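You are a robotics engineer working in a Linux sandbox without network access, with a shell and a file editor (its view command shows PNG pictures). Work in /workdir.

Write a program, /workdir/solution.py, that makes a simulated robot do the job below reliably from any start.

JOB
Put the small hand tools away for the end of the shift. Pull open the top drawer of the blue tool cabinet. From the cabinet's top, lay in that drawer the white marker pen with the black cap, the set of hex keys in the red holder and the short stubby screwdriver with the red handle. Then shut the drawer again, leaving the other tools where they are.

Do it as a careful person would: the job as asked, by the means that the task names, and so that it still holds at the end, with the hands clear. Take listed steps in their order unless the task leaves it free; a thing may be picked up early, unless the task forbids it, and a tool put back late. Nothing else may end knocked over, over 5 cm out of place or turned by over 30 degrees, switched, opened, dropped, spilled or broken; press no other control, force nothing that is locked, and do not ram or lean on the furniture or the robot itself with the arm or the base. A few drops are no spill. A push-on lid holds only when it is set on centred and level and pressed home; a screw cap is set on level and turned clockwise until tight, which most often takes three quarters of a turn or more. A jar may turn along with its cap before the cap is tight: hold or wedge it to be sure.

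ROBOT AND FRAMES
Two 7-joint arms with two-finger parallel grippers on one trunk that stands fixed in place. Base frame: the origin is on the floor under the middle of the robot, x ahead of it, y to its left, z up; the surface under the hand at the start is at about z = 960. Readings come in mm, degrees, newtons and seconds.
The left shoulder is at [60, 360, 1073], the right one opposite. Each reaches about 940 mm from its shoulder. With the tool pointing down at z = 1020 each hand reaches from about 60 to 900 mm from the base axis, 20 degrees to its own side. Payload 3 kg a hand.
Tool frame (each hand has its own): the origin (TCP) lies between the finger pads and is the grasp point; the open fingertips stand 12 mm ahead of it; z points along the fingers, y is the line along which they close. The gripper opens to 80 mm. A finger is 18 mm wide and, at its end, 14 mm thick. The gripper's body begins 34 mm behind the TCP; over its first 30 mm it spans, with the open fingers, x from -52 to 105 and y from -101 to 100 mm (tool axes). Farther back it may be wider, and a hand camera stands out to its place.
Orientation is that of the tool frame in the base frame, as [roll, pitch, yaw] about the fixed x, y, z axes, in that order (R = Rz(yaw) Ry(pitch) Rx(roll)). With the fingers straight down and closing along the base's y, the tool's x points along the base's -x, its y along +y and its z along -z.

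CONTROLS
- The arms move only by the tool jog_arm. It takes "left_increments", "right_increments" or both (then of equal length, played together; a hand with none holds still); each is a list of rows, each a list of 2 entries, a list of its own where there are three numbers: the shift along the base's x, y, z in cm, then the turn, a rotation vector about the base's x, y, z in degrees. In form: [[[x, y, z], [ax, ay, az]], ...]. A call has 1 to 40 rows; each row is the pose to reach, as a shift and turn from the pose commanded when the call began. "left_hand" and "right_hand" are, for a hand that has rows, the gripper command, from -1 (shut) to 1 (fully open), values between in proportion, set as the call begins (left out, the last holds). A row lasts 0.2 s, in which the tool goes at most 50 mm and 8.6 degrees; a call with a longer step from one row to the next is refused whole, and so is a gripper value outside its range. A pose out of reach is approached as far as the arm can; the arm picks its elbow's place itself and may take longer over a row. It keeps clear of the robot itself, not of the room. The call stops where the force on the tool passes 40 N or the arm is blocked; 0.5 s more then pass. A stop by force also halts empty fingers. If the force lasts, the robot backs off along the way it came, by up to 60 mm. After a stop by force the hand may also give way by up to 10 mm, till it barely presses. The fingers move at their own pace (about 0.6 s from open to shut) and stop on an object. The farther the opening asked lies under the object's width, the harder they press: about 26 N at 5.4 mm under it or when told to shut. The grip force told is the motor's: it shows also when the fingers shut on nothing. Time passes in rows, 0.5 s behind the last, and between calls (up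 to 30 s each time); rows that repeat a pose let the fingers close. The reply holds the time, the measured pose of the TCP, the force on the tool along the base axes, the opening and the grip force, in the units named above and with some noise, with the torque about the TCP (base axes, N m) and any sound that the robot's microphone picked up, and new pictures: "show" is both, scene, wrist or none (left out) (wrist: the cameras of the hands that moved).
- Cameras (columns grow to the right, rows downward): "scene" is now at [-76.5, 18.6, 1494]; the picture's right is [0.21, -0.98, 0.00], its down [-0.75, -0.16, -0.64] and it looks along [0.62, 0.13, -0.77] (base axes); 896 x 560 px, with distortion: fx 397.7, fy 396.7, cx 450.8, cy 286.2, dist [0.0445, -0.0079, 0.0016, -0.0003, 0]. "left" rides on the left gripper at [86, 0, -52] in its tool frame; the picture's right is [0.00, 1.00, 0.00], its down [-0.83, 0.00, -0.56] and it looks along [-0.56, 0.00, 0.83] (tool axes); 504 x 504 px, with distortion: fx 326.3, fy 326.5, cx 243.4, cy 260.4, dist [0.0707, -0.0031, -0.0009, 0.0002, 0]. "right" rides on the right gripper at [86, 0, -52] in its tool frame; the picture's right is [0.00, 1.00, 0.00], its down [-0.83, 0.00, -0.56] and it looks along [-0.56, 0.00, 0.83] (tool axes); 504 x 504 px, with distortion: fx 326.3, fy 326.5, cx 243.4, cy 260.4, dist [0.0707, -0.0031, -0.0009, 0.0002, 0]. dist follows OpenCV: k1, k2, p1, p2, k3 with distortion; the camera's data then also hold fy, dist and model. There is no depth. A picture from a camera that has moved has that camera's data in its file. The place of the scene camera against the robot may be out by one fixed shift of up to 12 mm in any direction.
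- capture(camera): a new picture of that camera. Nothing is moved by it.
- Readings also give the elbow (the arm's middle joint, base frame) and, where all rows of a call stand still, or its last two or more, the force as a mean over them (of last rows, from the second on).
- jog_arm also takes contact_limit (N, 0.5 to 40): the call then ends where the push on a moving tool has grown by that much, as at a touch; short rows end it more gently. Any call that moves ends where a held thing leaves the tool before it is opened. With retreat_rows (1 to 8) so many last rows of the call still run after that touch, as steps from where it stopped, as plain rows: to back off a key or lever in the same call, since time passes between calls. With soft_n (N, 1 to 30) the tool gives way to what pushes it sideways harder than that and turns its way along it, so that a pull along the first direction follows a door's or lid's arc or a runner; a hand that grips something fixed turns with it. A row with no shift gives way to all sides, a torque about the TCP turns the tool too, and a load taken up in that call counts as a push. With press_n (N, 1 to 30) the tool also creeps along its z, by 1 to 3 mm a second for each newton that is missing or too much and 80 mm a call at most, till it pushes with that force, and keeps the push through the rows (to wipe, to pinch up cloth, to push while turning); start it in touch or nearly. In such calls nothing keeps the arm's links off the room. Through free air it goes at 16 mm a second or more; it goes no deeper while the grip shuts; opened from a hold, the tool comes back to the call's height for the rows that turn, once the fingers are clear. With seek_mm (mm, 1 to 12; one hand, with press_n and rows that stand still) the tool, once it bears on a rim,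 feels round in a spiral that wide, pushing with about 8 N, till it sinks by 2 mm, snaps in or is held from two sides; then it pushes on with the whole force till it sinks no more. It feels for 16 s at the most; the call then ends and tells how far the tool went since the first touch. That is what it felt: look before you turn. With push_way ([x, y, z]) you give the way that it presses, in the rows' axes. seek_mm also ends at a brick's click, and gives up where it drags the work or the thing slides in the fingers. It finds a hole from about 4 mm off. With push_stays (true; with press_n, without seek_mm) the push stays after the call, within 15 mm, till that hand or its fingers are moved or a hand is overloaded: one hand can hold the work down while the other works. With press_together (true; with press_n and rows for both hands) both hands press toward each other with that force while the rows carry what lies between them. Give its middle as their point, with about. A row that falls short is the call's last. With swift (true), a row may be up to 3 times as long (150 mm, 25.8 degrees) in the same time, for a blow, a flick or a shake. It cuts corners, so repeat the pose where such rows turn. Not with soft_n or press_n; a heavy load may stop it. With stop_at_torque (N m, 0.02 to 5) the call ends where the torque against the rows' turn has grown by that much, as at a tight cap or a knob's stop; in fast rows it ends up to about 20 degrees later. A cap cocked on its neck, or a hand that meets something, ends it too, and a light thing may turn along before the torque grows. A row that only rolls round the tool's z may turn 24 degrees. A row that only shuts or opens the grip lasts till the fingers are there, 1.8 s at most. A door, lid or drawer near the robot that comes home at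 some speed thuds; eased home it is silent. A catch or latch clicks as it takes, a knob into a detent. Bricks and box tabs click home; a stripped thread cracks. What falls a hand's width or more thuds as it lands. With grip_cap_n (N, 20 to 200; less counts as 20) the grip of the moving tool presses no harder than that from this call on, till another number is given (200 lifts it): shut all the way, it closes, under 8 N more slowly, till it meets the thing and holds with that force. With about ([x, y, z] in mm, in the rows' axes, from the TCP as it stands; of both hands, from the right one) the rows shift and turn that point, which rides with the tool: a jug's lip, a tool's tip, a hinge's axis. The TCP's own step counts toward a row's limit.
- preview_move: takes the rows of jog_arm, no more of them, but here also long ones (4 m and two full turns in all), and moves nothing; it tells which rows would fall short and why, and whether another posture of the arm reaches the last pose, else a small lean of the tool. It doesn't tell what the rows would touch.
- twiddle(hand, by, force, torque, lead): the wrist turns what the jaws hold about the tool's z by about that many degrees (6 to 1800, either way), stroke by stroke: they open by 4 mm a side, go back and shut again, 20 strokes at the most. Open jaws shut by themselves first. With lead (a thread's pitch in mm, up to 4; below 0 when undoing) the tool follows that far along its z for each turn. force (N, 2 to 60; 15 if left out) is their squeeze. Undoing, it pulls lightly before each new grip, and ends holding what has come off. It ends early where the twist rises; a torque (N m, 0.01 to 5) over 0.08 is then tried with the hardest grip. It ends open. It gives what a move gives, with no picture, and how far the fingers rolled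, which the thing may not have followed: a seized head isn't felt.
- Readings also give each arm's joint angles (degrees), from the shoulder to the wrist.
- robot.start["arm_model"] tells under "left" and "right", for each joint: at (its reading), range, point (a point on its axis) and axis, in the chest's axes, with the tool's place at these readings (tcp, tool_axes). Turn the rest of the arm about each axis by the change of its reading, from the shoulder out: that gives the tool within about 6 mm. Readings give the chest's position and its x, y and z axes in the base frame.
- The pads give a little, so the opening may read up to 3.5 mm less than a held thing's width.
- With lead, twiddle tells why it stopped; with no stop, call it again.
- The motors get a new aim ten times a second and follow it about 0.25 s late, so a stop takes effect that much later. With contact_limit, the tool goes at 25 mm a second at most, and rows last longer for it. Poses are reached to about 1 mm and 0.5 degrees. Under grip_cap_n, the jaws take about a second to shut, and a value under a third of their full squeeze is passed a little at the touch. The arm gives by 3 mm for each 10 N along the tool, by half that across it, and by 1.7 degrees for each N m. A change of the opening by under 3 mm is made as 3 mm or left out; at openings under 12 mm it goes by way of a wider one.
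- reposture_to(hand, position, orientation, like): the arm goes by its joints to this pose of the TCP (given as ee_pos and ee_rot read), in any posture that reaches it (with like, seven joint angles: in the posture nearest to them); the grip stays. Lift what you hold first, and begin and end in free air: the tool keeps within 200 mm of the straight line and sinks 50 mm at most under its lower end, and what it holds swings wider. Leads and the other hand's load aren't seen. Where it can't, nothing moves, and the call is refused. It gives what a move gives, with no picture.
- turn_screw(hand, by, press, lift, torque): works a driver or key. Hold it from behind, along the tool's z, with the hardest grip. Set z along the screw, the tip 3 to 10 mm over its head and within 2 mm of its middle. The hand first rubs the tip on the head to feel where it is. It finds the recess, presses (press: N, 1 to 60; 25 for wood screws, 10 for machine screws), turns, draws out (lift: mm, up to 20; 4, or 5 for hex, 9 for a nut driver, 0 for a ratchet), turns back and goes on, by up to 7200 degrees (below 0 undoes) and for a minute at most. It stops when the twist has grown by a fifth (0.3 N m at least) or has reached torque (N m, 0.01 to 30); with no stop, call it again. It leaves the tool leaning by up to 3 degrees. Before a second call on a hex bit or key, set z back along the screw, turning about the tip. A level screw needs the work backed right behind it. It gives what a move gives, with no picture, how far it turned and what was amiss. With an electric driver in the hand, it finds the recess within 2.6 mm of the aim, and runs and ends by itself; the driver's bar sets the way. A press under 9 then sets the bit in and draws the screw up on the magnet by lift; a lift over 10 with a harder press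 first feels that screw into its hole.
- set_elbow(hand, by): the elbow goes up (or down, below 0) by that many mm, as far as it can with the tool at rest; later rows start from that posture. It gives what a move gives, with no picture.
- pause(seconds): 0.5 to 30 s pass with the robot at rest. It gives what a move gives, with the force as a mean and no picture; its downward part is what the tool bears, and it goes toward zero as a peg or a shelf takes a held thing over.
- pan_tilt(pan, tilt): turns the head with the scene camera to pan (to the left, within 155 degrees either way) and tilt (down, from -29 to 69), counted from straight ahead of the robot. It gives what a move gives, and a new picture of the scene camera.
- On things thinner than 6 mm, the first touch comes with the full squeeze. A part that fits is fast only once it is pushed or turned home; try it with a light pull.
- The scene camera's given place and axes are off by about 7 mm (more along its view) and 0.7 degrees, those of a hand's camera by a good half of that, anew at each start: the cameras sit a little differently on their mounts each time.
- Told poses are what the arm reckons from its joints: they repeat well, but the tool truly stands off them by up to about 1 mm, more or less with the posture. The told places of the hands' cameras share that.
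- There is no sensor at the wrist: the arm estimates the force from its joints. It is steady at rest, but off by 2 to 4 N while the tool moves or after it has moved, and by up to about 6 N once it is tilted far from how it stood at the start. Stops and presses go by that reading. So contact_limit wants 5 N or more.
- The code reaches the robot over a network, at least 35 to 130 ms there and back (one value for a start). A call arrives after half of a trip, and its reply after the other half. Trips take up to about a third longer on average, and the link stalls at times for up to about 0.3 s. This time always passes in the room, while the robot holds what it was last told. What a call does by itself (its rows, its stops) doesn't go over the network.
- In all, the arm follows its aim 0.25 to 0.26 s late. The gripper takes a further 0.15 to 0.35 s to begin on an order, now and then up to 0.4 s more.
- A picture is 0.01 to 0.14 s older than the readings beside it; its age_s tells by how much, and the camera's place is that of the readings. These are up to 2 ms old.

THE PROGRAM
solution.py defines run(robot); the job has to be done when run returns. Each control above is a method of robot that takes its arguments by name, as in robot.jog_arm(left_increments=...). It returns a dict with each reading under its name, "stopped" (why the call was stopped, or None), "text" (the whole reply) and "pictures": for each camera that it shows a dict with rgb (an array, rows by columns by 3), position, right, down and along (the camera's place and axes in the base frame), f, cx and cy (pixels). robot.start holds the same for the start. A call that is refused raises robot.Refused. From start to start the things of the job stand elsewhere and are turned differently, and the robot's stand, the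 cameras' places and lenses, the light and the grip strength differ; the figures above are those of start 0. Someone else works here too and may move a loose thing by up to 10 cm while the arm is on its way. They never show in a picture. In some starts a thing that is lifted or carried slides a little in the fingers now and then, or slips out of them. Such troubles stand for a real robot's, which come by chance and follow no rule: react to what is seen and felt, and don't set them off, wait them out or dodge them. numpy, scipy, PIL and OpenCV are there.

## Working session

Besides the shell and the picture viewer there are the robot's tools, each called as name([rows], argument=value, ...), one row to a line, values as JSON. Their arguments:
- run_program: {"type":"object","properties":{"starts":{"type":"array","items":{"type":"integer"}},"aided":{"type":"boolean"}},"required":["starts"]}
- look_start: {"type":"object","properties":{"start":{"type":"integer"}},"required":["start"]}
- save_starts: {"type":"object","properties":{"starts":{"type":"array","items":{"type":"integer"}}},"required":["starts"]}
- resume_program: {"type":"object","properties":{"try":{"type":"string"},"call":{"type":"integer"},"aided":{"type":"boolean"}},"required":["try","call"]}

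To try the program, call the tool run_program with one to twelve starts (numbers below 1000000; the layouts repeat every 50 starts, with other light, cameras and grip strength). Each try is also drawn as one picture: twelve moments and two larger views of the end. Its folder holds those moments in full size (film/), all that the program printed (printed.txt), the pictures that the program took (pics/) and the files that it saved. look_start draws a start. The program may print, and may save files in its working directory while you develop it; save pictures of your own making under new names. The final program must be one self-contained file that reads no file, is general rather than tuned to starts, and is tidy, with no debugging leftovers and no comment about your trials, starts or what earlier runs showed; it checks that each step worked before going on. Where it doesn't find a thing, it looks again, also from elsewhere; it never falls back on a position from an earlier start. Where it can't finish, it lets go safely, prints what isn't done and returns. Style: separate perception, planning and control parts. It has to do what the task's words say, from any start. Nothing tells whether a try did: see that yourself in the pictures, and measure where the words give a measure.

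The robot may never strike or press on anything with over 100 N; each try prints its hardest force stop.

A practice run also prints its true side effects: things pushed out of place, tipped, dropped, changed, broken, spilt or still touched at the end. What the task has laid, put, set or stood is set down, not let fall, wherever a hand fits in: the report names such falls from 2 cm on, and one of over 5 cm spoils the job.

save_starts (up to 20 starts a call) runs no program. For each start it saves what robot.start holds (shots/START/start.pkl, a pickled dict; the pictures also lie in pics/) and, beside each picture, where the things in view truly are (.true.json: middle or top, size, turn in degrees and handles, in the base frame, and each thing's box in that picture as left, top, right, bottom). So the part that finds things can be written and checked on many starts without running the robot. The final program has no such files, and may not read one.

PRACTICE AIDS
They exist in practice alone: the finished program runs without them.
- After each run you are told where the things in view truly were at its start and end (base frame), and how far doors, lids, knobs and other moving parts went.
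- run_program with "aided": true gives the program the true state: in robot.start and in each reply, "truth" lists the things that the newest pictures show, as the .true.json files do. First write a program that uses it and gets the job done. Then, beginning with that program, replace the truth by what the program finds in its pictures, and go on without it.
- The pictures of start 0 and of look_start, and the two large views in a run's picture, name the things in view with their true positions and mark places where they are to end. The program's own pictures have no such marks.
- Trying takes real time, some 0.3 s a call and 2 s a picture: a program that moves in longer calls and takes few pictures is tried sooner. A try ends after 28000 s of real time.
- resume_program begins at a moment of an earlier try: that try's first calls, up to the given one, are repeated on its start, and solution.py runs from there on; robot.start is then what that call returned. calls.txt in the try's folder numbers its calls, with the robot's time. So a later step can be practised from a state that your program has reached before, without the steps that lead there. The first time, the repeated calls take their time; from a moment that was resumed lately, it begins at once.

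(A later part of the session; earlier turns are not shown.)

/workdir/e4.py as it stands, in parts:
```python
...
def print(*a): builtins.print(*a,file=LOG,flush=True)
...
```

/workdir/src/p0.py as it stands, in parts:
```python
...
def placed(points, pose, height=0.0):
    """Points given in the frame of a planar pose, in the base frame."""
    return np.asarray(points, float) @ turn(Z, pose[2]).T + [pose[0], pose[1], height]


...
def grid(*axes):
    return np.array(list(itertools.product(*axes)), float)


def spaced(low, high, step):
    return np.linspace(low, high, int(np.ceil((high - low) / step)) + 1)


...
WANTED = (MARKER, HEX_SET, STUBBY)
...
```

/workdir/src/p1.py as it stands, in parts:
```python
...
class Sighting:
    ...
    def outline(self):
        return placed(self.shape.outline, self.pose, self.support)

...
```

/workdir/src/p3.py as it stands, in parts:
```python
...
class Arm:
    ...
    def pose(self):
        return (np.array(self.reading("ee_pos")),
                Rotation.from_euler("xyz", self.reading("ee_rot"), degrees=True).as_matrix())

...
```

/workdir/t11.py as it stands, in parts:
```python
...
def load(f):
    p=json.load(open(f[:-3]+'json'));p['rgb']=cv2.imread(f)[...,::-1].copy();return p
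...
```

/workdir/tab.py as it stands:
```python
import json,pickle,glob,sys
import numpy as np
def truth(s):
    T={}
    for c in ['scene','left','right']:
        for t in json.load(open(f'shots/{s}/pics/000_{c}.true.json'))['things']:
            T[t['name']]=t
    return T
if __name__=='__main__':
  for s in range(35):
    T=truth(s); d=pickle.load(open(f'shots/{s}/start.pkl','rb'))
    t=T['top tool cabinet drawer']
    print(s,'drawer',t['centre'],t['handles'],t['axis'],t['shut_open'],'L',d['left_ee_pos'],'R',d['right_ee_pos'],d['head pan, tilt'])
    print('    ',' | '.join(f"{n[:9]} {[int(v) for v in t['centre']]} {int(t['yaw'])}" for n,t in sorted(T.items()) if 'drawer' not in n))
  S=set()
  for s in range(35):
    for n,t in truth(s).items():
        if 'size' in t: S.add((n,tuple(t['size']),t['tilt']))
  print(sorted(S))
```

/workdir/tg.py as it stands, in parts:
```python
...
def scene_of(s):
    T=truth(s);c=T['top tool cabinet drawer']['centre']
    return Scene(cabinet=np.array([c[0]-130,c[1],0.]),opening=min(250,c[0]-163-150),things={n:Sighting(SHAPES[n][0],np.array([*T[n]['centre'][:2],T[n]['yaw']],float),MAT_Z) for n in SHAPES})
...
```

```bash
cd /workdir && cat src/p3.py
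```

```text
# ======================================================================================
# Control
# ======================================================================================

ROWS_PER_CALL = 22
FREE_STEP = 40.0  # per row
CARRY_STEP = 24.0
TOUCH_STEP = 5.0
GENTLE_STEP = 2.0
FREE_Z = MAT_Z + 200  # here the hand may swing about while the arm changes its posture
MOST_SWING = 70.0  # of the elbow, before the arm runs short of room


class Trouble(Exception):
    """A step could not be done."""


class Body:
    """The robot and its latest readings."""

    def __init__(self, robot):
        self.robot = robot
        self.readings = dict(robot.start)

    def call(self, control, **arguments):
        try:
            reply = getattr(self.robot, control)(**arguments)
        except self.robot.Refused as refusal:
            raise Trouble(f"the robot refused {control} ({refusal})") from refusal
        self.readings.update(reply)
        return reply

    def head_view(self, pan, tilt):
        return View(self.call("pan_tilt", pan=pan, tilt=tilt)["pictures"]["scene"])


class Arm:
    """One arm with its gripper and camera. Poses are absolute, in the base frame."""

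    def __init__(self, body, side):
        self.body, self.side = body, side
        start = body.readings
        shoulder = np.array(start["arm_model"][side]["point"][0]) @ start["chest axes"]
        self.reach = Reach(side, shoulder + start["chest position"])
        self.aim = self.pose
        self.camera_offset = np.zeros(3)
        self.shades = []  # of the first pictures with the hand open

    def reading(self, name):
        return self.body.readings[f"{self.side}_{name}"]

    @property
    def pose(self):
        return (np.array(self.reading("ee_pos")),
                Rotation.from_euler("xyz", self.reading("ee_rot"), degrees=True).as_matrix())

    @property
    def width(self):
        return self.reading("grip_width")

    def is_at(self, position, orientation, give=3.5):
        actual, turned = self.pose
        return np.linalg.norm(actual - position) < give and angle_between(turned, orientation) < 3

    def follow(self, poses, opening=None, give=3.5, **options):
        """Go through poses, one to a row. True if the hand got to the last one, but for its give."""
        poses = poses + poses[-1:]
        if opening is not None:
            options[f"{self.side}_hand"] = float(np.clip(2 * opening / OPEN_WIDTH - 1, -1, 1))
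        for first in range(0, len(poses), ROWS_PER_CALL):
            part = poses[first:first + ROWS_PER_CALL]
            options[f"{self.side}_increments"] = [
                [((position - self.aim[0]) / 10).tolist(),
                 Rotation.from_matrix(orientation @ self.aim[1].T).as_rotvec(degrees=True).tolist()]
                for position, orientation in part]
            stopped = self.body.call("jog_arm", **options)["stopped"]
            if stopped or not self.is_at(*part[-1], give):
                self.aim = self.pose
                return False
            self.aim = part[-1]
        return True

    def slide(self, position, step=FREE_STEP, **options):
        """Go straight to a position without turning."""
        start, orientation = self.aim
        way = np.asarray(position) - start
        return self.follow([(start + share * way, orientation)
                            for share in eased(np.linalg.norm(way) / step)], **options)

    def rise(self, load=None):
        """Go straight up to travel height."""
        top = above(*self.aim, load)
        return top[2] < self.aim[0][2] + 1 or self.slide(top, FREE_STEP if load is None else CARRY_STEP)

    def travel(self, position, orientation, load=None, opening=None):
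        """Go to a pose at or over travel height, never sinking below that on the way."""
        for _ in range(2):
            self.rise(load)
            self.aim = self.pose  # in free air the hand stands where it was told to
            if self.aim[0][2] < above(*self.aim, load)[2] - 8:
                return False
            if self.swing > MOST_SWING:
                self.straighten()
            poses = self.reach.path(self.aim, (position, orientation),
                                    FREE_STEP if load is None else CARRY_STEP)
            if self.follow([(np.maximum(point, above(point, turned, load)), turned)
                            for point, turned in poses], opening):
                if position[2] >= FREE_Z and self.swing > MOST_SWING / 2:
                    self.straighten()
                return True
            if self.swing <= MOST_SWING:
                break
        return False

    def approach(self, position, orientation):
        """Travel with the hand open. A long way is made by the joints, so the elbow stays on top."""
        if np.linalg.norm(position - self.aim[0]) > 250:
            self.straighten((self.reach.pulled_in(np.r_[position[:2], FREE_Z], orientation), orientation))
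        return self.travel(position, orientation, opening=OPEN_WIDTH)

    @property
    def swing(self):
        """How far the elbow has swung aside."""
        return abs(self.reading("joint angles")[2])

    def straighten(self, goal=None):
        """Go up into free air and bring the elbow on top, there or at a goal, if that can be done."""
        if self.aim[0][2] < FREE_Z:
            self.slide(np.r_[self.aim[0][:2], FREE_Z], CARRY_STEP)
        if self.aim[0][2] > FREE_Z - 70:
            with contextlib.suppress(Trouble):
                self.reposture(*(goal or self.aim))

    def set_opening(self, opening):
        """Move the fingers and wait until they stand still."""
        for _ in range(4):
            before = self.width
            self.follow([self.aim] * 3, opening)
            if abs(self.width - opening) < 1 or abs(self.width - before) < 0.5:
                break

    def reposture(self, position, orientation, joints=None):
        """Go to a pose by the joints, with the elbow on top or nearest to given joint angles."""
        joints = joints or self.reach.posture(position, orientation)
        angles = Rotation.from_matrix(orientation).as_euler("xyz", degrees=True)
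        self.body.call("reposture_to", hand=self.side, position=position.tolist(),
                       orientation=angles.tolist(), like=[float(joint) for joint in joints])
        arrived = self.is_at(position, orientation)
        self.aim = (position, orientation) if arrived else self.pose
        return arrived

    def view(self):
        """A picture from the hand, its camera's place corrected and the fingers left out."""
        picture = self.body.call("capture", camera=self.side)["pictures"][self.side]
        position, orientation = self.pose
        if len(self.shades) < 5 and self.width > OPEN_WIDTH - 1:
            view = View(picture)
            self.shades.append(np.log(view.grey + 8))
            offset = camera_offset(view, np.mean(self.shades, axis=0), position, orientation)
            if offset is not None:
                self.camera_offset = offset
        view = View(picture, orientation @ self.camera_offset)
        view.cover_fingers(position, orientation, self.width)
        return view
```

```bash
cd /workdir && cat src/p4.py src/dev.py
```

```text
# ======================================================================================
# The job
# ======================================================================================

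HEAD_ANGLES = ((8, 52), (-10, 45), (25, 45), (0, 62))
STANDPOINTS = ((230, 264, 1240), (330, 200, 1180), (120, 200, 1200))  # depth, aside, height
AWKWARD = 5.0  # a grasp that costs more is worth making room for
PULL_SLANT = 10.0  # of the level hand against the drawer's runners
PULL_POSTURE = (45, -8, 30, 139, -112, 64, 48)
PULL_LINE, PUSH_LINE = 140.0, 20.0  # base y at which the right arm has room to work the drawer
PUSH_PITCH = -20.0


@dataclass
class Carry:
    """A tool in a hand, and where it was taken from."""
    name: str
    arm: Arm
    load: Load
    grasp: HandPose
    source: Sighting


class Job:
    def __init__(self, robot):
        self.body = Body(robot)
        self.arms = {side: Arm(self.body, side) for side in ("left", "right")}
        self.reaches = [arm.reach for arm in self.arms.values()]
        self.scene = None
        self.carry = None
        self.failures = []  # grasps that did not work, each with the pose of its tool then
        self.drawer_is_shut = True
        self.troubles = {}

    # Looking

    def park(self, arm):
        position = arm.reach.shoulder + [360, -200 * arm.reach.sign, 170]
        if not (arm.is_at(position, TOOL_DOWN) or arm.travel(position, TOOL_DOWN, opening=OPEN_WIDTH)):
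            raise Trouble(f"the {arm.side} arm could not be moved aside")

    def use(self, side):
        """The arm on that side, with the other one out of its way."""
        self.park(self.arms["left" if side == "right" else "right"])
        return self.arms[side]

    def survey_views(self, depth, aside, height):
        """A picture of the top from each side."""
        views = []
        for arm in self.arms.values():
            orientation = hand_frame(self.scene.cabinet[2] + 90 * arm.reach.sign)
            position = self.scene.point(depth, -aside * arm.reach.sign, height)
            arm.travel(arm.reach.pulled_in(position, orientation), orientation, opening=OPEN_WIDTH)
            views.append(arm.view())
        return views

    def locate_cabinet(self):
        for attempt, angles in enumerate(HEAD_ANGLES):
            if attempt:
                for arm in self.arms.values():
                    self.park(arm)
            guess = find_cabinet(self.body.head_view(*angles))
            if guess is not None:
                self.scene = Scene(guess)
                views = self.survey_views(*STANDPOINTS[0])
                cabinet = refine_cabinet(views, guess)
                if cabinet is not None:
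                    self.scene.cabinet = cabinet
                    self.scene.survey(views)
                    return
        raise Trouble("the blue cabinet was not found")

    def look_into_drawer(self, side, aside=0.0):
        """Note what lies in the drawer. True if it is seen to be open."""
        arm = self.use(side)
        arm.travel(self.scene.point(45 - self.scene.opening, aside, FREE_Z + 10),
                   hand_frame(self.scene.cabinet[2]), opening=OPEN_WIDTH)
        view = arm.view()
        opening = drawer_opening(view, self.scene.cabinet)
        if opening is not None:
            self.scene.opening = opening
        if self.scene.opening > 70:
            self.scene.update(self.scene.drawer_finder(view))
        return opening is not None

    def look_down(self, arm, into_drawer):
        view = arm.view()
        if into_drawer:
            self.scene.update(self.scene.drawer_finder(view))
        else:
            self.scene.cabinet = nudge_cabinet(view, self.scene.cabinet)
            self.scene.update(self.scene.top_finder(view))

    def seek(self, name):
        """Look for a thing in the drawer and on the top, from one place after another."""
        for standpoint, aside in zip(STANDPOINTS, (0, -90, 90)):
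            if name not in self.scene.things:
                self.look_into_drawer("right", aside)
            if name not in self.scene.things:
                self.park(self.arms["right"])
                self.scene.survey(self.survey_views(*standpoint))
        if name not in self.scene.things:
            raise Trouble("it was not found")

    # The drawer

    def pull_point(self, ahead, height, line=PULL_LINE):
        """A point that far past the pull's lip, into the cabinet."""
        aside = np.clip(line - self.scene.cabinet[1], -200, 200)
        return self.scene.point(ahead - PULL_DEPTH - self.scene.opening, aside, height)

    def open_drawer(self):
        """Pinch the pull from above and below, and draw the drawer out as far as there is room."""
        arm = self.use("right")
        down = hand_frame(self.scene.cabinet[2])
        level = turn(Z, self.scene.cabinet[2] + PULL_SLANT - 90) @ turn(X, -90)
        outward = -turn(Z, self.scene.cabinet[2])[:, 0]
        wanted = min(250.0, self.scene.cabinet[0] - PULL_DEPTH - 155)
        for depth in (5, 12, 0):
            if not (arm.travel(self.pull_point(-60, 1150), down, opening=56)
                    and arm.reposture(self.pull_point(-60, 1140), level, PULL_POSTURE)):
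                raise Trouble("the hand could not be brought before the drawer")
            at_pull = (arm.slide(self.pull_point(-45, PULL_MIDDLE_Z))
                       and arm.slide(self.pull_point(depth, PULL_MIDDLE_Z), TOUCH_STEP, contact_limit=10))
            if at_pull:
                arm.set_opening(0)
            if at_pull and abs(arm.width - PULL_HEIGHT) < 5:
                self.drawer_is_shut = False
                start = arm.aim[0]
                arm.slide(start + 20 * outward, TOUCH_STEP, give=10)
                arm.slide(start + (wanted - self.scene.opening) * outward, 16, give=10)
                self.scene.opening += (arm.pose[0] - start) @ outward
            arm.set_opening(56)
            arm.slide(self.pull_point(-22, PULL_MIDDLE_Z), 10)
            arm.slide(self.pull_point(-22, 1140))
            if arm.pose[0][2] < 1100 or not arm.reposture(self.pull_point(80, 1150), down):
                raise Trouble("the hand could not be taken away from the pull")
            if not (self.look_into_drawer("right") or self.look_into_drawer("right", -90)):
                self.scene.opening = 0.0
            if self.scene.opening > wanted - 25:
                return
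        raise Trouble("the drawer did not come open")

    def shut_drawer(self):
        """Push the pull with shut fingertips until the drawer stands against its stop."""
        arm = self.use("right")
        orientation = hand_frame(self.scene.cabinet[2], PUSH_PITCH)
        tip = orientation @ [-9, 0, FINGERTIP]
        inward = turn(Z, self.scene.cabinet[2])[:, 0]
        for line in (PUSH_LINE, PUSH_LINE - 60, PUSH_LINE + 50):
            start = self.pull_point(-22, PULL_MIDDLE_Z, line) - tip
            home = self.pull_point(self.scene.opening, PULL_MIDDLE_Z, line) - tip
            if (arm.travel(above(start, orientation), orientation, opening=0)
                    and arm.slide(start + 40 * Z) and arm.slide(start, TOUCH_STEP, contact_limit=10)):
                arm.slide(home - 25 * inward, TOUCH_STEP, contact_limit=20)
                for force in (12, 22):
                    at_stop = not arm.slide(home + 20 * inward, GENTLE_STEP, contact_limit=force)
                self.scene.opening = max((home - arm.pose[0]) @ inward, 0.0)
                self.drawer_is_shut = at_stop and self.scene.opening < 10
                arm.slide(arm.aim[0] - min(40, (arm.aim[0] - start) @ inward) * inward, 15)
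            arm.rise()
            if self.drawer_is_shut:
                return
        raise Trouble("the drawer did not shut")

    # Taking a tool

    def plan(self, name, present=None):
        """A grasp, and None; or a loose grasp, and the way to push the tool first."""
        failed = [grasp for grasp, pose in self.failures if self.scene.things[name].is_near(pose)]
        grasp = plan_grasp(self.scene, name, self.reaches, present, failed)
        if grasp is None or grasp.cost > AWKWARD:
            to_beat = np.inf if grasp is None else grasp.cost - 2.5
            shift = plan_shift(self.scene, name, self.reaches, to_beat, present, failed)
            if shift:
                return shift
        return grasp, None

    def is_hemmed_in(self, name):
        """Whether a tool would be much easier to take once the other wanted ones are gone."""
        if name not in self.scene.things:
            return False
        grasp, _ = self.plan(name)
        if grasp and grasp.cost < AWKWARD:
            return False
        alone = {other: thing for other, thing in self.scene.things.items()
                 if other == name or other not in WANTED}
        scene = replace(self.scene, things=alone)
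        easier = (plan_grasp(scene, name, self.reaches, loose=loose) for loose in (False, True))
        return any(option and (grasp is None or option.cost < grasp.cost - 3) for option in easier)

    def hover(self, name):
        """Bring a hand over a tool and plan from there, until plan and pictures agree."""
        present, agreeing = None, 0
        for _ in range(8):
            if name not in self.scene.things:
                self.seek(name)
                present = None
            thing = self.scene.things[name]
            grasp, push = self.plan(name, present)
            if grasp is None:
                raise Trouble("no hand can get at it")
            if present and (grasp.is_near(present) or agreeing >= 3):
                if thing.seen > 0.4:
                    return grasp, push
                self.failures.append((grasp, thing.pose))
                del self.scene.things[name]
                continue
            arm, present = self.use(grasp.side), grasp
            if not arm.approach(above(grasp.position, grasp.orientation), grasp.orientation):
                self.failures.append((grasp, thing.pose))
                present = None
            self.look_down(arm, thing.in_drawer)
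            now = self.scene.things.get(name)
            agreeing = agreeing + 1 if now and now.is_near(thing.pose) else 0
        raise Trouble("it could not be sighted from above")

    def lies_between_fingers(self, arm, thing):
        """False if a last look shows that the tool is no longer where the hand has gone."""
        view = arm.view()
        if view.position[2] < thing.support + 60:  # from so low the tool is seen only end on
            return True
        finder = self.scene.drawer_finder(view) if thing.in_drawer else self.scene.top_finder(view)
        fit = finder.refine(thing.shape, thing.pose, (1.2, 0.6))
        return fit.seen < 0.25 or fit.match > 0.1

    def pick_up(self, name, look_again):
        """One try at taking a tool, or at making it easier to take. True if it is in the hand."""
        grasp, push = self.hover(name)
        arm, thing = self.use(grasp.side), self.scene.things[name]
        width = thing.shape.hold.width
        if arm.approach(above(grasp.position, grasp.orientation), grasp.orientation):
            arm.set_opening(grasp.opening)
            arm.slide(grasp.position, TOUCH_STEP, contact_limit=8)
        if (np.linalg.norm(arm.pose[0] - grasp.position) > 3
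                or look_again and not self.lies_between_fingers(arm, thing)):
            self.failures.append((grasp, thing.pose))
        elif push is not None:
            arm.set_opening(width + 4)
            if not arm.slide(grasp.position + push, 3, contact_limit=10):
                self.failures.append((grasp, thing.pose))
            thing.pose = thing.pose + (arm.pose[0] - grasp.position) * [1, 1, 0]
            arm.set_opening(width + 12)
        elif self.lift(name, arm, grasp):
            return True
        else:
            self.failures.append((grasp, thing.pose))
            arm.set_opening(grasp.opening)
        arm.rise()
        arm.set_opening(OPEN_WIDTH)
        self.look_down(arm, thing.in_drawer)
        return False

    def lift(self, name, arm, grasp):
        """Shut the fingers on a tool and take it up. True if it has come along."""
        thing = self.scene.things[name]
        arm.set_opening(0)
        if not -8 < arm.width - thing.shape.hold.width < 22:
            return False
        self.carry = Carry(name, arm, Load.gripped(thing, *arm.pose), grasp, thing)
        arm.slide(arm.aim[0] + 8 * Z, GENTLE_STEP)
        if self.still_held():
            arm.rise(self.carry.load.outline())
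        if self.still_held():
            del self.scene.things[name]
        return self.still_held()

    def still_held(self):
        if self.carry and self.carry.arm.width < self.carry.load.shape.hold.width - 9:
            self.carry = None
        return self.carry is not None

    # Laying it down

    def lower(self, position):
        """Lower the load until it bears on something. Returns how far above position that is."""
        arm = self.carry.arm
        arm.slide(position + 60 * Z, CARRY_STEP / 2)
        if self.still_held():
            arm.slide(position + 12 * Z, TOUCH_STEP, contact_limit=8)
        for force in (6, 12):
            if self.still_held() and arm.pose[0][2] > position[2] + 4:
                arm.slide(position - 5 * Z, GENTLE_STEP, contact_limit=force)
        return arm.pose[0][2] - position[2]

    def release(self, thing, opening):
        arm = self.carry.arm
        self.scene.things[self.carry.name] = thing
        self.carry = None
        arm.set_opening(opening)
        arm.slide(arm.aim[0] + 40 * Z, 10)

    def lay_down(self):
        """Carry the held tool to the drawer and set it on the floor. False if it is lost."""
        arm, load = self.carry.arm, self.carry.load
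        outline, failed, heights = load.outline(), [], []
        for _ in range(4):
            spot = plan_laying(self.scene, load, arm.reach, failed)
            if spot is None:
                break
            over = above(spot.position, spot.orientation, outline)
            edge = over + (self.scene.opening / 2 + 40) * turn(Z, self.scene.cabinet[2])[:, 0]
            arrived = all(arm.travel(point, spot.orientation, outline) and self.still_held()
                          for point in ([over] if failed else [edge, over]))
            height = self.lower(spot.position) if arrived else np.inf
            if not self.still_held():
                return False
            # A tool that has slid down in the fingers meets the floor early, at every spot alike.
            if height < 12 or height < 40 and any(abs(height - other) < 4 for other in heights):
                self.release(load.lying(*arm.pose, DRAWER_FLOOR_Z), spot.opening)
                return True
            failed.append(spot)
            heights.append(height)
        raise Trouble("it could not be laid in the drawer")

    def put_back(self):
        """Set a tool that is still in a hand down where it was taken from."""
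        if self.still_held():
            arm, grasp = self.carry.arm, self.carry.grasp
            outline = self.carry.load.outline()
            arm.travel(above(grasp.position, grasp.orientation, outline), grasp.orientation, outline)
            if self.still_held():
                self.lower(np.r_[arm.aim[0][:2], grasp.position[2]])
            if self.still_held():
                self.release(self.carry.source, grasp.opening)
            arm.rise()

    # The whole

    def is_in_drawer(self, name):
        return bool(self.scene) and name in self.scene.things and self.scene.things[name].in_drawer

    def put_away(self, name):
        """Bring a tool into the drawer. One that slips from the hand is looked for and taken again."""
        for attempt in range(9):
            laid = False
            if self.pick_up(name, look_again=attempt < 4):
                side = self.carry.arm.side
                laid = self.lay_down()
                self.look_into_drawer(side)
            self.seek(name)
            if self.is_in_drawer(name) and (laid or self.scene.things[name].is_clear()):
                return
        raise Trouble("it could not be brought to the drawer")

    def put_all_away(self):
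        """The tools in their order, but one that is hemmed in waits for its neighbours."""
        for attempt in range(3):
            for name in WANTED:
                if self.is_in_drawer(name) or attempt == 0 and self.is_hemmed_in(name):
                    continue
                try:
                    self.put_away(name)
                except Trouble as trouble:
                    self.troubles[name] = trouble
                    self.put_back()

    def do(self):
        try:
            self.locate_cabinet()
            self.open_drawer()
            self.put_all_away()
            self.shut_drawer()
        except Trouble as trouble:
            self.troubles["job"] = trouble
        for arm in self.arms.values():
            with contextlib.suppress(Trouble):
                self.put_back()
                self.park(arm)

    def left_undone(self):
        undone = [f"the {name} is not in the drawer ({self.troubles.get(name, 'it was not reached')})"
                  for name in WANTED if not self.is_in_drawer(name)]
        if not self.drawer_is_shut:
            undone.append("the drawer is not shut")
        if "job" in self.troubles:
            undone.append(str(self.troubles["job"]))
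        return undone


def run(robot):
    job = Job(robot)
    job.do()
    undone = job.left_undone()
    print("Not done: " + "; ".join(undone) if undone else "The three tools are in the shut drawer.")


# ---- development harness
import time as _time, pickle as _pickle, traceback as _tb
_LOG = open('log.txt', 'w')
_T = {}
_N = [0]
def log(*a): print(*a, file=_LOG, flush=True)
def _r(v, n=0): return np.round(np.asarray(v, float), n).tolist() if n else np.round(np.asarray(v, float)).astype(int).tolist()
_call = Body.call
def call(self, control, **a):
    try: r = _call(self, control, **a)
    except Exception as e:
        log('REFUSED', control, e); raise
    _N[0] += 1
    for t in r.get('truth', None) or []: _T[t['name']] = t
    R = self.readings
    side = a.get('hand') or ('left' if 'left_increments' in a else 'right')
    if control in ('jog_arm', 'reposture_to'):
        extra = [l for l in r['text'].split('\n') if l and 'joints allow' not in l and not l.startswith(('left_', 'right_', 'clock', 'chest', 'head', 'truth'))]
        log(f"  #{_N[0]} t{R['clock']} {side[0]} n{len(a.get(side + '_increments', []))} {_r(R[side + '_ee_pos'], 1)} {_r(R[side + '_ee_rot'])} F{_r(R[side + '_force'])} w{R[side + '_grip_width']} q{_r(R[side + '_joint angles'])}",
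            'cl%s' % a['contact_limit'] if 'contact_limit' in a else '', 'STOP ' + str(r['stopped']) if r['stopped'] else '', ' / '.join(extra)[:200] if not r['stopped'] else '')
    else: log(f"  #{_N[0]} {control}", a.get('camera', ''))
    return r
Body.call = call
_view = Arm.view
def view(self):
    v = _view(self); v.meta = dict(picture=self.body.readings['pictures'][self.side], n=_N[0], side=self.side, pose=self.pose, width=self.width, position=v.position.copy())
    return v
Arm.view = view
_REC = []
def _seeing(kind):
    f0 = getattr(Scene, kind)
    def g(self, arg):
        views, support = (arg, MAT_Z) if kind == 'survey' else ([arg.view], arg.support)
        before = {n: (SHAPES[n].index(t.shape), t.pose.copy(), t.support, t.match) for n, t in self.things.items()}
        t0 = _time.time(); f0(self, arg); o = []
        for n in SHAPES:
            f = self.things.get(n)
            if f is None: o.append(n[:4] + ':-'); continue
            if f.support != support or f.seen < 0.05: continue
            if n in _T:
                e = f.pose - [*_T[n]['centre'][:2], _T[n]['yaw']]; e[2] = wrapped(e[2]); o.append(f"{n[:4]} e{_r(e)} m{f.match:.2f}" + (f" s{f.seen:.1f}" if f.seen < 0.95 else "") + (f" u{f.sureness:.1f}" if f.shape.tip and f.sureness < 2.1 else ""))
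            else: o.append(f"{n[:4]} {_r(f.pose)} m{f.match:.2f}" + (f" s{f.seen:.1f}" if f.seen < 0.95 else "") + (f" u{f.sureness:.1f}" if f.shape.tip and f.sureness < 2.1 else ""))
        log('SEE%d' % len(_REC), kind, 'top' if support == MAT_Z else 'drawer %.0f' % self.opening, ' | '.join(o), '%.1fs' % (_time.time() - t0), 'cab', _r(self.cabinet, 1))
        _REC.append(dict(kind=kind, views=[v.meta for v in views], cabinet=self.cabinet, opening=self.opening, support=support, before=before, truth=dict(_T)))
        _pickle.dump(_REC, open('rec.pkl', 'wb'))
    setattr(Scene, kind, g)
_seeing('survey'); _seeing('update')
_lb = Job.lies_between_fingers
def lies_between_fingers(self, arm, t):
    got = []
    def view(): got.append(Arm.view(arm)); return got[0]
    arm.view = view; ok = _lb(self, arm, t); del arm.view
    v = got[0]; name = [n for n in SHAPES if t.shape in SHAPES[n]][0]
    f = self.scene.drawer_finder(v) if t.in_drawer else self.scene.top_finder(v)
    b = f.refine(t.shape, t.pose, (1.2, 0.6))
    e = _r(t.pose[:2] - _T[name]['centre'][:2]) if name in _T else None
    log('BOT%d' % len(_REC), name[:4], ok, f"m{b.match:.2f} s{b.seen:.2f} d{_r(b.pose - t.pose)} e{e}")
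    _REC.append(dict(kind='bottom', name=name, views=[v.meta], cabinet=self.scene.cabinet, opening=self.scene.opening, support=t.support, before={n: (SHAPES[n].index(t.shape), t.pose.copy(), t.support, t.match) for n, t in self.scene.things.items()}, truth=dict(_T)))
    _pickle.dump(_REC, open('rec.pkl', 'wb'))
    return ok
Job.lies_between_fingers = lies_between_fingers
def _traced(cls, name, fmt=None):
    f = getattr(cls, name)
    def g(self, *a, **k):
        if fmt is None: log(name.upper(), *[x for x in a if isinstance(x, str)])
        r = f(self, *a, **k)
        if fmt: log(name.upper(), fmt(self, a, r))
        return r
    setattr(cls, name, g)
def _desc(self, a, r):
    g, push = r
    if g is None: return 'NONE'
    t = self.scene.things[a[0]]
    p, ro, y = Rotation.from_matrix(turn(Z, -t.pose[2]) @ g.orientation @ TOOL_DOWN.T).as_euler('yxz', degrees=True)
    return f"{g.side} c{g.cost:.1f} p{p:.0f} r{ro:.0f} k{(y + 90) % 180 - 90:.0f} gap{(g.opening - t.shape.hold.width) / 2:.0f} at{_r(g.position, 1)} push{None if push is None else _r(push)}"
_traced(Job, 'plan', _desc)
_traced(Job, 'lower', lambda s, a, r: '%.1f' % r)
_traced(Arm, 'straighten', lambda s, a, r: ('goal ' if a else '') + str(_r(s.reading('joint angles'))))
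for _n in ('open_drawer', 'shut_drawer', 'put_away', 'lay_down', 'seek', 'put_back'): _traced(Job, _n)
def _cab(self, a, r):
    t = _T.get('top tool cabinet drawer')
    return f"{_r(self.scene.cabinet, 1)} true {t and [t['centre'][0] - 130, t['centre'][1]]} cams {[_r(x.camera_offset, 1) for x in self.arms.values()]}"
_traced(Job, 'locate_cabinet', _cab)
_run = run
def run(robot):
    for t in robot.start.get('truth', None) or []: _T[t['name']] = t
    try: _run(robot)
    except Exception:
        log(_tb.format_exc()); raise
```

```bash
cd /workdir && ls runs/026_start58/ runs/026_start58/film && python sm.py 026 58 && tail -25 runs/026_start58/log.txt | cut -c1-220
```

```text
runs/026_start58/:
calls.txt
film
film.png
log.txt
pics
printed.txt
rec.pkl
solution.py

runs/026_start58/film:
00_0s.png
01_21s.png
02_39s.png
03_59s.png
04_80s.png
05_97s.png
06_108s.png
07_130s.png
08_158s.png
09_190s.png
10_225s.png
11_263s.png
026_start58 
  MARK [r c0.9 p14] BOT5 m0.66 e[-1,0] low0.1 
  HEX [r c1.3 p14] BOT8 m0.73 e[1,0] low0.3 
  STUB [l c2.2 p0] BOT11 m0.86 e[-1,0] SLIP[732.9,34.8,1048.0] [r c5.0 p14 k12] BOT14 m0.82 e[2,0] low0.1 str 
  #101 t218.9 r n13 [264.2, 148.1, 883.7] [-180, -13, 180] F[2, 0, 0] w36.9 q[87, 20, -22, 122, 27, 48, 46] cl8  
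  #102 t221.4 r n12 [264.1, 147.8, 871.4] [-180, -13, 180] F[2, 0, 2] w36.9 q[87, 22, -22, 122, 28, 47, 45] cl6 STOP stopped in row 9 (right hand): the force on the tool changed by as much as was asked; the commanded pos
LOWER 0.1
  #103 t223.1 r n4 [264.1, 147.8, 871.4] [-180, -13, 180] F[2, 0, 2] w51.0 q[87, 22, -22, 122, 28, 47, 45]   
  #104 t225.1 r n7 [264.2, 147.7, 911.5] [-180, -13, 180] F[3, 0, 0] w51.0 q[87, 17, -23, 122, 24, 51, 49]   
  #105 t227.0 r n7 [263.7, 147.9, 1046.2] [-180, -13, 180] F[2, -1, 0] w51.0 q[87, 5, -23, 116, 15, 67, 57]   
  #106 t229.3 r n8 [238.9, 45.6, 1170.2] [-180, 0, 180] F[1, 0, 0] w80.1 q[88, -22, -18, 126, -7, 76, 72]   
  #107 capture right
SEE15 update drawer 196 hex  e[-1, 1, 1] m0.76 | stub e[1, 1, 2] m0.65 | mark e[-1, 2, 1] m0.82 0.0s cab [390.8, 45.3, -0.2]
SEEK stubby screwdriver
SHUT_DRAWER
  #108 t231.7 r n8 [125.6, 21.0, 1046.9] [-180, 20, 180] F[1, 0, 2] w0.0 q[88, -27, 0, 151, -23, 58, 101]   
  #109 t233.5 r n6 [125.8, 20.9, 965.1] [-180, 20, 180] F[0, 0, 2] w0.0 q[86, -18, 0, 156, -29, 45, 107]   
  #110 t236.2 r n11 [125.4, 21.4, 925.2] [-180, 20, 180] F[1, 0, 2] w0.0 q[84, -12, 2, 157, -33, 38, 112] cl10  
  #111 t241.2 r n22 [228.5, 21.4, 925.3] [-180, 20, 180] F[-2, 1, 1] w0.0 q[74, -9, -5, 155, -38, 33, 102] cl20  
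  #112 t245.8 r n20 [317.2, 21.0, 925.4] [-180, 20, 180] F[-4, 2, 1] w0.0 q[68, -3, -10, 149, -39, 28, 91] cl20  
  #113 t249.8 r n22 [343.4, 20.1, 925.2] [-180, 20, 180] F[0, 0, 1] w0.0 q[66, -1, -11, 147, -38, 28, 88] cl12 STOP stopped in row 18 (right hand): the force on the tool changed by as much as was asked; the commanded pos
  #114 t251.7 r n13 [343.4, 20.2, 925.4] [-180, 20, -180] F[-3, 0, 2] w0.0 q[66, -1, -11, 147, -38, 28, 87] cl22 STOP stopped in row 6 (right hand): the force on the tool changed by as much as was asked; the commanded po
  #115 t253.4 r n6 [304.4, 20.5, 924.8] [180, 20, 180] F[1, -1, 2] w0.0 q[67, -4, -8, 150, -39, 28, 92]   
  #116 t255.3 r n7 [303.9, 20.5, 1047.2] [180, 20, 180] F[1, 0, 1] w0.0 q[71, -19, -9, 145, -28, 47, 81]   
PUT_BACK
PUT_BACK
  #117 t259.7 r n19 [419.5, -560.1, 1242.7] [-180, 0, -180] F[1, 0, 0] w80.1 q[53, -56, -48, 117, -40, 103, 9]   
  #118 t262.8 r n0 [419.8, -560.3, 1243.1] [-180, 0, 180] F[1, 0, 2] w80.1 q[-29, -26, 0, 120, 0, 86, -29]   
STRAIGHTEN [-29, -26, 0, 120, 0, 86, -29]
```

View /workdir/runs/026_start58/film.png

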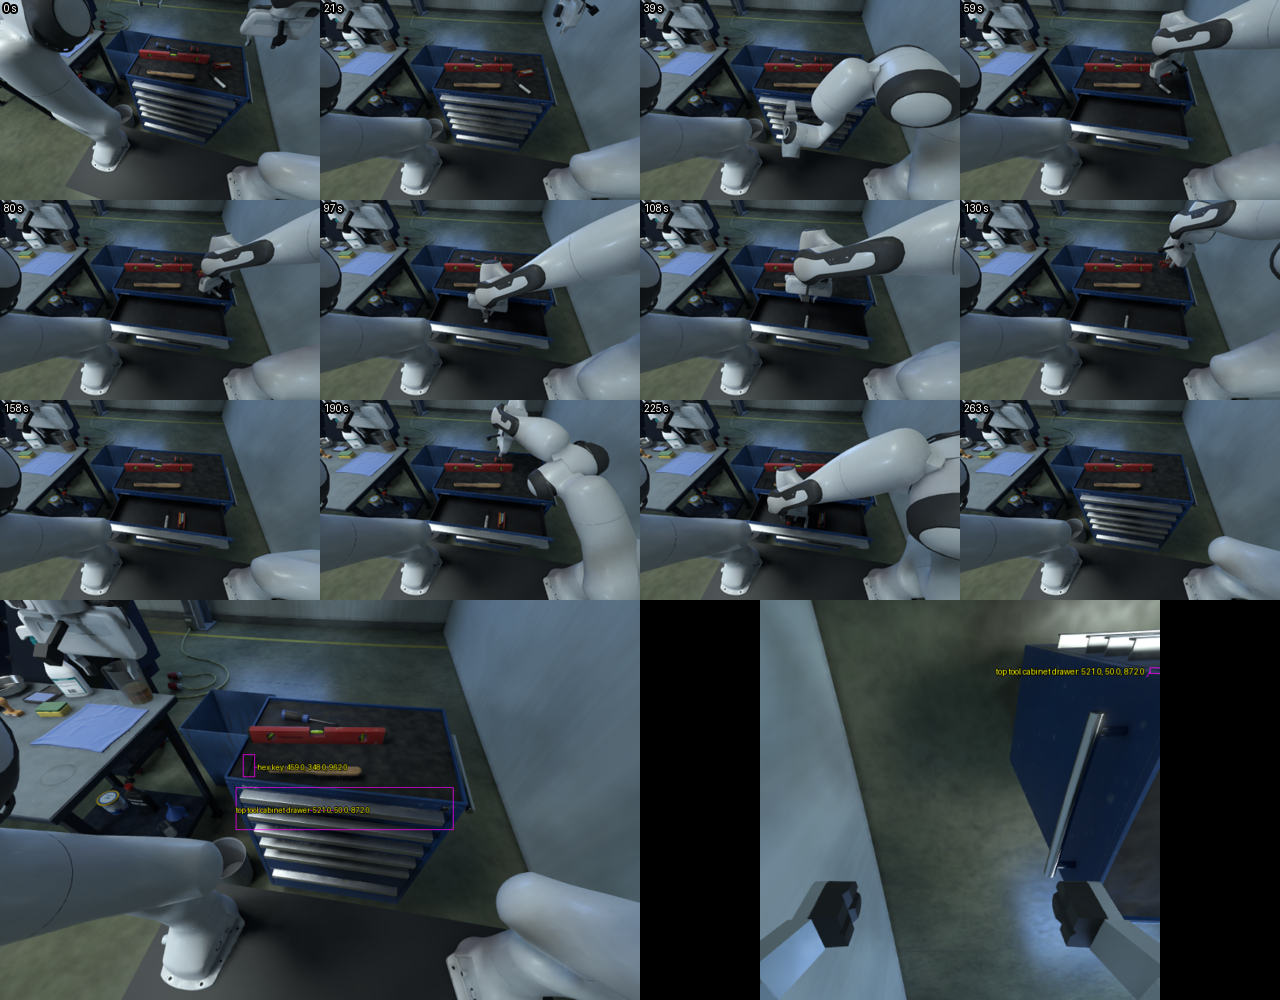

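```bash
cd /workdir && ls shots | tr '\n' ' '; echo; cat mc.py; cat tg.py | head -60; python - <<'E'
import json,glob
f=sorted(glob.glob('shots/0/pics/*.true.json'))
print(f)
for t in json.load(open(f[0])) if isinstance(json.load(open(f[0])),list) else json.load(open(f[0])).items(): print(t)
E
```

```text
0 1 10 11 12 13 14 15 16 17 18 19 2 20 21 22 23 24 25 26 27 28 29 3 30 31 32 33 34 4 5 6 7 8 9 
# Monte Carlo: a wanted tool is moved by up to 10 cm; can all three still be planned?
exec(open('tg.py').read().split("if __name__")[0])
import pickle
def plan(sc,n):
    g=plan_grasp(sc,n,RE)
    if g is None or g.cost>5:
        sh=plan_shift(sc,n,RE,np.inf if g is None else g.cost-2.5)
        if sh: return sh
    return g,None
def free(sc,n,pose):
    t=replace(sc.things[n],pose=pose);T=Terrain(sc,pose,without=n);P=t.outline()
    return (T.heights[T.cells(P)]==MAT_Z).all()
rng=np.random.default_rng(int(sys.argv[1]));bad=[];N=int(sys.argv[2]);costs=[]
for i in range(N):
    s=rng.integers(35);sc=scene_of(s);k=rng.integers(3);n=WANTED[k]
    for m in WANTED[:k]: del sc.things[m]
    for _ in range(100):
        a=rng.uniform(0,2*np.pi);d=rng.uniform(30,100)
        pose=sc.things[n].pose+[d*np.cos(a),d*np.sin(a),rng.uniform(-40,40)]
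        if free(sc,n,pose): break
    else: continue
    sc.things[n].pose=pose;sc0=replace(sc,things={a:replace(b) for a,b in sc.things.items()})
    todo=list(WANTED[k:]);worst=0
    for rnd in range(3):
        for m in list(todo):
            for _ in range(4):
                g,push=plan(sc,m)
                if g is None: break
                if push is None: todo.remove(m);del sc.things[m];worst=max(worst,g.cost);break
                sc.things[m].pose=sc.things[m].pose+push
    costs.append(worst)
    if todo:
        bad.append((s,n,{a:b.pose for a,b in sc0.things.items()}));print(s,n[:4],'stuck',[t[:4] for t in todo],[sc.things[t].pose.round() for t in todo],'cab',sc.cabinet[:2],flush=True)
print(len(bad),'of',len(costs),'cost>7:',np.mean(np.array(costs)>7),'>10:',np.mean(np.array(costs)>10))
pickle.dump(bad,open(f'v/bad{sys.argv[1]}.pkl','wb'))
import sys,time,types
exec(open('src/p0.py').read()+open('src/p1.py').read()+open('src/p2.py').read())
from tab import *
RE=[Reach('right',(60,-360,1073)),Reach('left',(60,360,1073))]
def scene_of(s):
    T=truth(s);c=T['top tool cabinet drawer']['centre']
    return Scene(cabinet=np.array([c[0]-130,c[1],0.]),opening=min(250,c[0]-163-150),things={n:Sighting(SHAPES[n][0],np.array([*T[n]['centre'][:2],T[n]['yaw']],float),MAT_Z) for n in SHAPES})
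def desc(g,t):
    if g is None:return 'NONE'
    M=turn(Z,-t.pose[2])@g.orientation@TOOL_DOWN.T
    p,r,y=Rotation.from_matrix(M).as_euler('yxz',degrees=True)
    return f"{g.side[0]} c{g.cost:.1f} p{p:.0f} r{r:.0f} k{(y+90)%180-90:.0f} o{(g.opening-t.shape.hold.width)/2:.0f}"
if __name__=='__main__':
  tm=0
  for s in range(int(sys.argv[1]),int(sys.argv[2])):
    sc=scene_of(s);o=[]
    for n in WANTED:
        t0=time.time();g=plan_grasp(sc,n,RE);sh=plan_shift(sc,n,RE,g.cost-2 if g else 99) if g is None or g.cost>5 else None;t=sc.things.pop(n);d=desc(g,t)+(f' SHIFT[{desc(sh[0],t)} {sh[1][:2].round()}]' if sh else '')
        if g:
            L=Load.gripped(t,g.position,g.orientation);l=plan_laying(sc,L,RE[g.side=='left'])
            if l is None:d+=' NOLAY'
            else:
                sc.things[n]=L.lying(l.position,l.orientation,DRAWER_FLOOR_Z);d+=f" L{l.cost:.1f}"
        tm=max(tm,time.time()-t0);o.append(d)
    print(s,' | '.join(x for x in o if 'SHIFT' in x or 'NO' in x or float(x.split()[1][1:])>4.5))
  print(tm)
['shots/0/pics/000_left.true.json', 'shots/0/pics/000_right.true.json', 'shots/0/pics/000_scene.true.json']
('time_s', 0.0)
('things', [{'name': 'top tool cabinet drawer', 'centre': [571.0, 0.0, 872.0], 'handles': [[408.0, 0.0, 912.0]], 'moves': 'slides', 'axis': [-1.0, 0.0, 0.0], 'now': 0.0, 'shut_open': [0.0, 375.0], 'box': [-29, -7, 466, 55]}, {'name': 'marker pen', 'centre': [495.0, -148.0, 969.0], 'size': [135.0, 20.0, 18.0], 'yaw': 73.0, 'tilt': 0, 'foot_top_z': [960.0, 978.0], 'box': [-21, 147, -10, 172]}, {'name': 'hex key set', 'centre': [769.0, -87.0, 974.0], 'size': [105.0, 36.0, 28.0], 'yaw': -72.0, 'tilt': 0, 'foot_top_z': [960.0, 988.0], 'box': [18, 336, 116, 389]}, {'name': 'stubby screwdriver', 'centre': [635.0, -200.0, 976.0], 'size':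 [95.0, 36.0, 33.0], 'yaw': -95.0, 'tilt': 0, 'foot_top_z': [960.0, 993.0], 'handles': [[637.0, -174.0, 976.0]]}, {'name': 'wire brush', 'centre': [488.0, 76.0, 980.0], 'size': [266.0, 30.0, 40.0], 'yaw': -83.0, 'tilt': 0, 'foot_top_z': [960.0, 1000.0], 'handles': [[478.0, 151.0, 993.0]], 'box': [-8, 94, 352, 178]}, {'name': 'spirit level', 'centre': [646.0, 99.0, 986.0], 'size': [450.0, 22.0, 52.0], 'yaw': -83.0, 'tilt': 0, 'foot_top_z': [960.0, 1012.0], 'box': [-20, 250, 448, 339]}, {'name': 'hex key', 'centre': [509.0, 298.0, 962.0], 'size': [95.0, 36.0, 5.0], 'yaw': 7.0, 'tilt': 0, 'foot_top_z': [960.0, 965.0], 'handles': [[501.0, 282.0, 962.0]], 'box': [404, 94, 448, 207]}, {'name': 'flat screwdriver', 'centre': [755.0, 143.0, 975.0], 'size': [214.0, 34.0, 31.0], 'yaw': -95.0, 'tilt': 0, 'foot_top_z': [960.0, 991.0], 'handles': [[760.0, 203.0, 975.0]], 'box': [166, 341, 336, 375]}, {'name': 'second tool cabinet drawer', 'centre': [571.0, 0.0, 779.0], 'handles': [[408.0, 0.0, 819.0]], 'moves': 'slides', 'axis': [-1.0, 0.0, 0.0], 'now': 0.0, 'shut_open': [0.0, 375.0]}])
```

```bash
cd /workdir && cat > w1.py <<'E'
exec(open('tg.py').read().split("if __name__")[0])
from scipy.spatial import cKDTree
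for s in range(35):
    T=truth(s); sc=scene_of(s)
    k=T.get('hex key')
    if not k: print(s,'no key'); continue
    K=placed(grid(spaced(-47,47,3),spaced(-18,18,3),[0]),[*k['centre'][:2],k['yaw']])[:,:2]
    tr=cKDTree(K)
    print(s,(np.array(k['centre'][:2])-sc.cabinet[:2]).round(),k['yaw'],[int(tr.query(sc.things[n].outline()[:,:2])[0].min()) for n in WANTED],'  |',[(sc.things[n].pose[:2]-sc.cabinet[:2]).round().astype(int).tolist() for n in WANTED])
E
python w1.py; grep -h "Someone\|moved" runs/02*/printed.txt | head
```

```text
0 [ 68. 298.] 7.0 [359, 374, 445]   | [[54, -148], [328, -87], [194, -200]]
1 [ 68. 298.] 7.0 [252, 494, 375]   | [[147, -32], [218, -252], [346, -54]]
2 [ 68. 298.] 7.0 [475, 599, 388]   | [[277, -232], [401, -280], [369, -47]]
3 [ 68. 298.] 7.0 [468, 469, 610]   | [[84, -241], [229, -226], [412, -299]]
4 [ 68. 298.] 7.0 [356, 434, 530]   | [[85, -135], [196, -194], [377, -229]]
5 [ 68. 298.] 7.0 [463, 508, 520]   | [[121, -242], [341, -228], [261, -261]]
6 [ 68. 298.] 7.0 [429, 554, 483]   | [[120, -193], [365, -270], [389, -131]]
7 [ 68. 298.] 7.0 [604, 577, 547]   | [[267, -318], [379, -270], [266, -270]]
8 [ 68. 298.] 7.0 [414, 446, 355]   | [[93, -182], [214, -205], [347, -41]]
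9 [ 68. 298.] 7.0 [389, 313, 558]   | [[85, -178], [322, -16], [389, -236]]
10 [ 68. 298.] 7.0 [519, 407, 511]   | [[144, -265], [403, -76], [364, -208]]
11 [ 68. 298.] 7.0 [467, 502, 373]   | [[84, -227], [300, -204], [306, -56]]
12 [ 68. 298.] 7.0 [400, 543, 328]   | [[30, -193], [383, -244], [297, -35]]
13 [ 68. 298.] 7.0 [442, 513, 557]   | [[117, -200], [263, -263], [406, -210]]
14 [ 68. 298.] 7.0 [504, 537, 404]   | [[104, -240], [309, -261], [407, -59]]
15 [ 68. 298.] 7.0 [287, 431, 352]   | [[109, -72], [304, -142], [329, -36]]
16 [ 68. 298.] 7.0 [419, 493, 314]   | [[108, -205], [296, -232], [404, 73]]
17 [ 68. 298.] 7.0 [572, 530, 371]   | [[100, -314], [352, -233], [403, -7]]
18 [ 68. 298.] 7.0 [480, 535, 403]   | [[103, -248], [327, -230], [403, -55]]
19 [ 68. 298.] 7.0 [402, 509, 271]   | [[134, -185], [241, -263], [205, -19]]
20 [ 68. 298.] 7.0 [546, 452, 306]   | [[138, -297], [273, -183], [396, 72]]
21 [ 68. 298.] 7.0 [454, 478, 468]   | [[53, -244], [200, -241], [377, -149]]
22 [ 68. 298.] 7.0 [408, 517, 442]   | [[48, -199], [176, -281], [337, -121]]
23 [ 68. 298.] 7.0 [424, 515, 501]   | [[38, -216], [235, -235], [350, -192]]
24 [ 68. 298.] 7.0 [475, 378, 536]   | [[134, -212], [285, -112], [391, -191]]
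25 [ 68. 298.] 7.0 [463, 540, 339]   | [[199, -234], [393, -223], [300, -32]]
26 [ 68. 298.] 7.0 [525, 545, 547]   | [[187, -270], [329, -275], [407, -224]]
27 [ 68. 298.] 7.0 [535, 492, 365]   | [[248, -262], [346, -185], [382, -5]]
28 [ 68. 298.] 7.0 [430, 460, 359]   | [[82, -217], [425, -124], [349, -46]]
29 [ 68. 298.] 7.0 [259, 549, 422]   | [[169, -27], [376, -255], [403, -64]]
30 [ 68. 298.] 7.0 [471, 425, 446]   | [[133, -200], [336, -139], [400, -112]]
31 [ 68. 298.] 7.0 [380, 449, 588]   | [[28, -173], [266, -168], [398, -277]]
32 [ 68. 298.] 7.0 [373, 620, 324]   | [[68, -149], [384, -305], [403, 91]]
33 [ 68. 298.] 7.0 [405, 425, 439]   | [[93, -187], [164, -191], [423, -86]]
34 [ 68. 298.] 7.0 [587, 536, 566]   | [[149, -313], [318, -269], [411, -238]]
```

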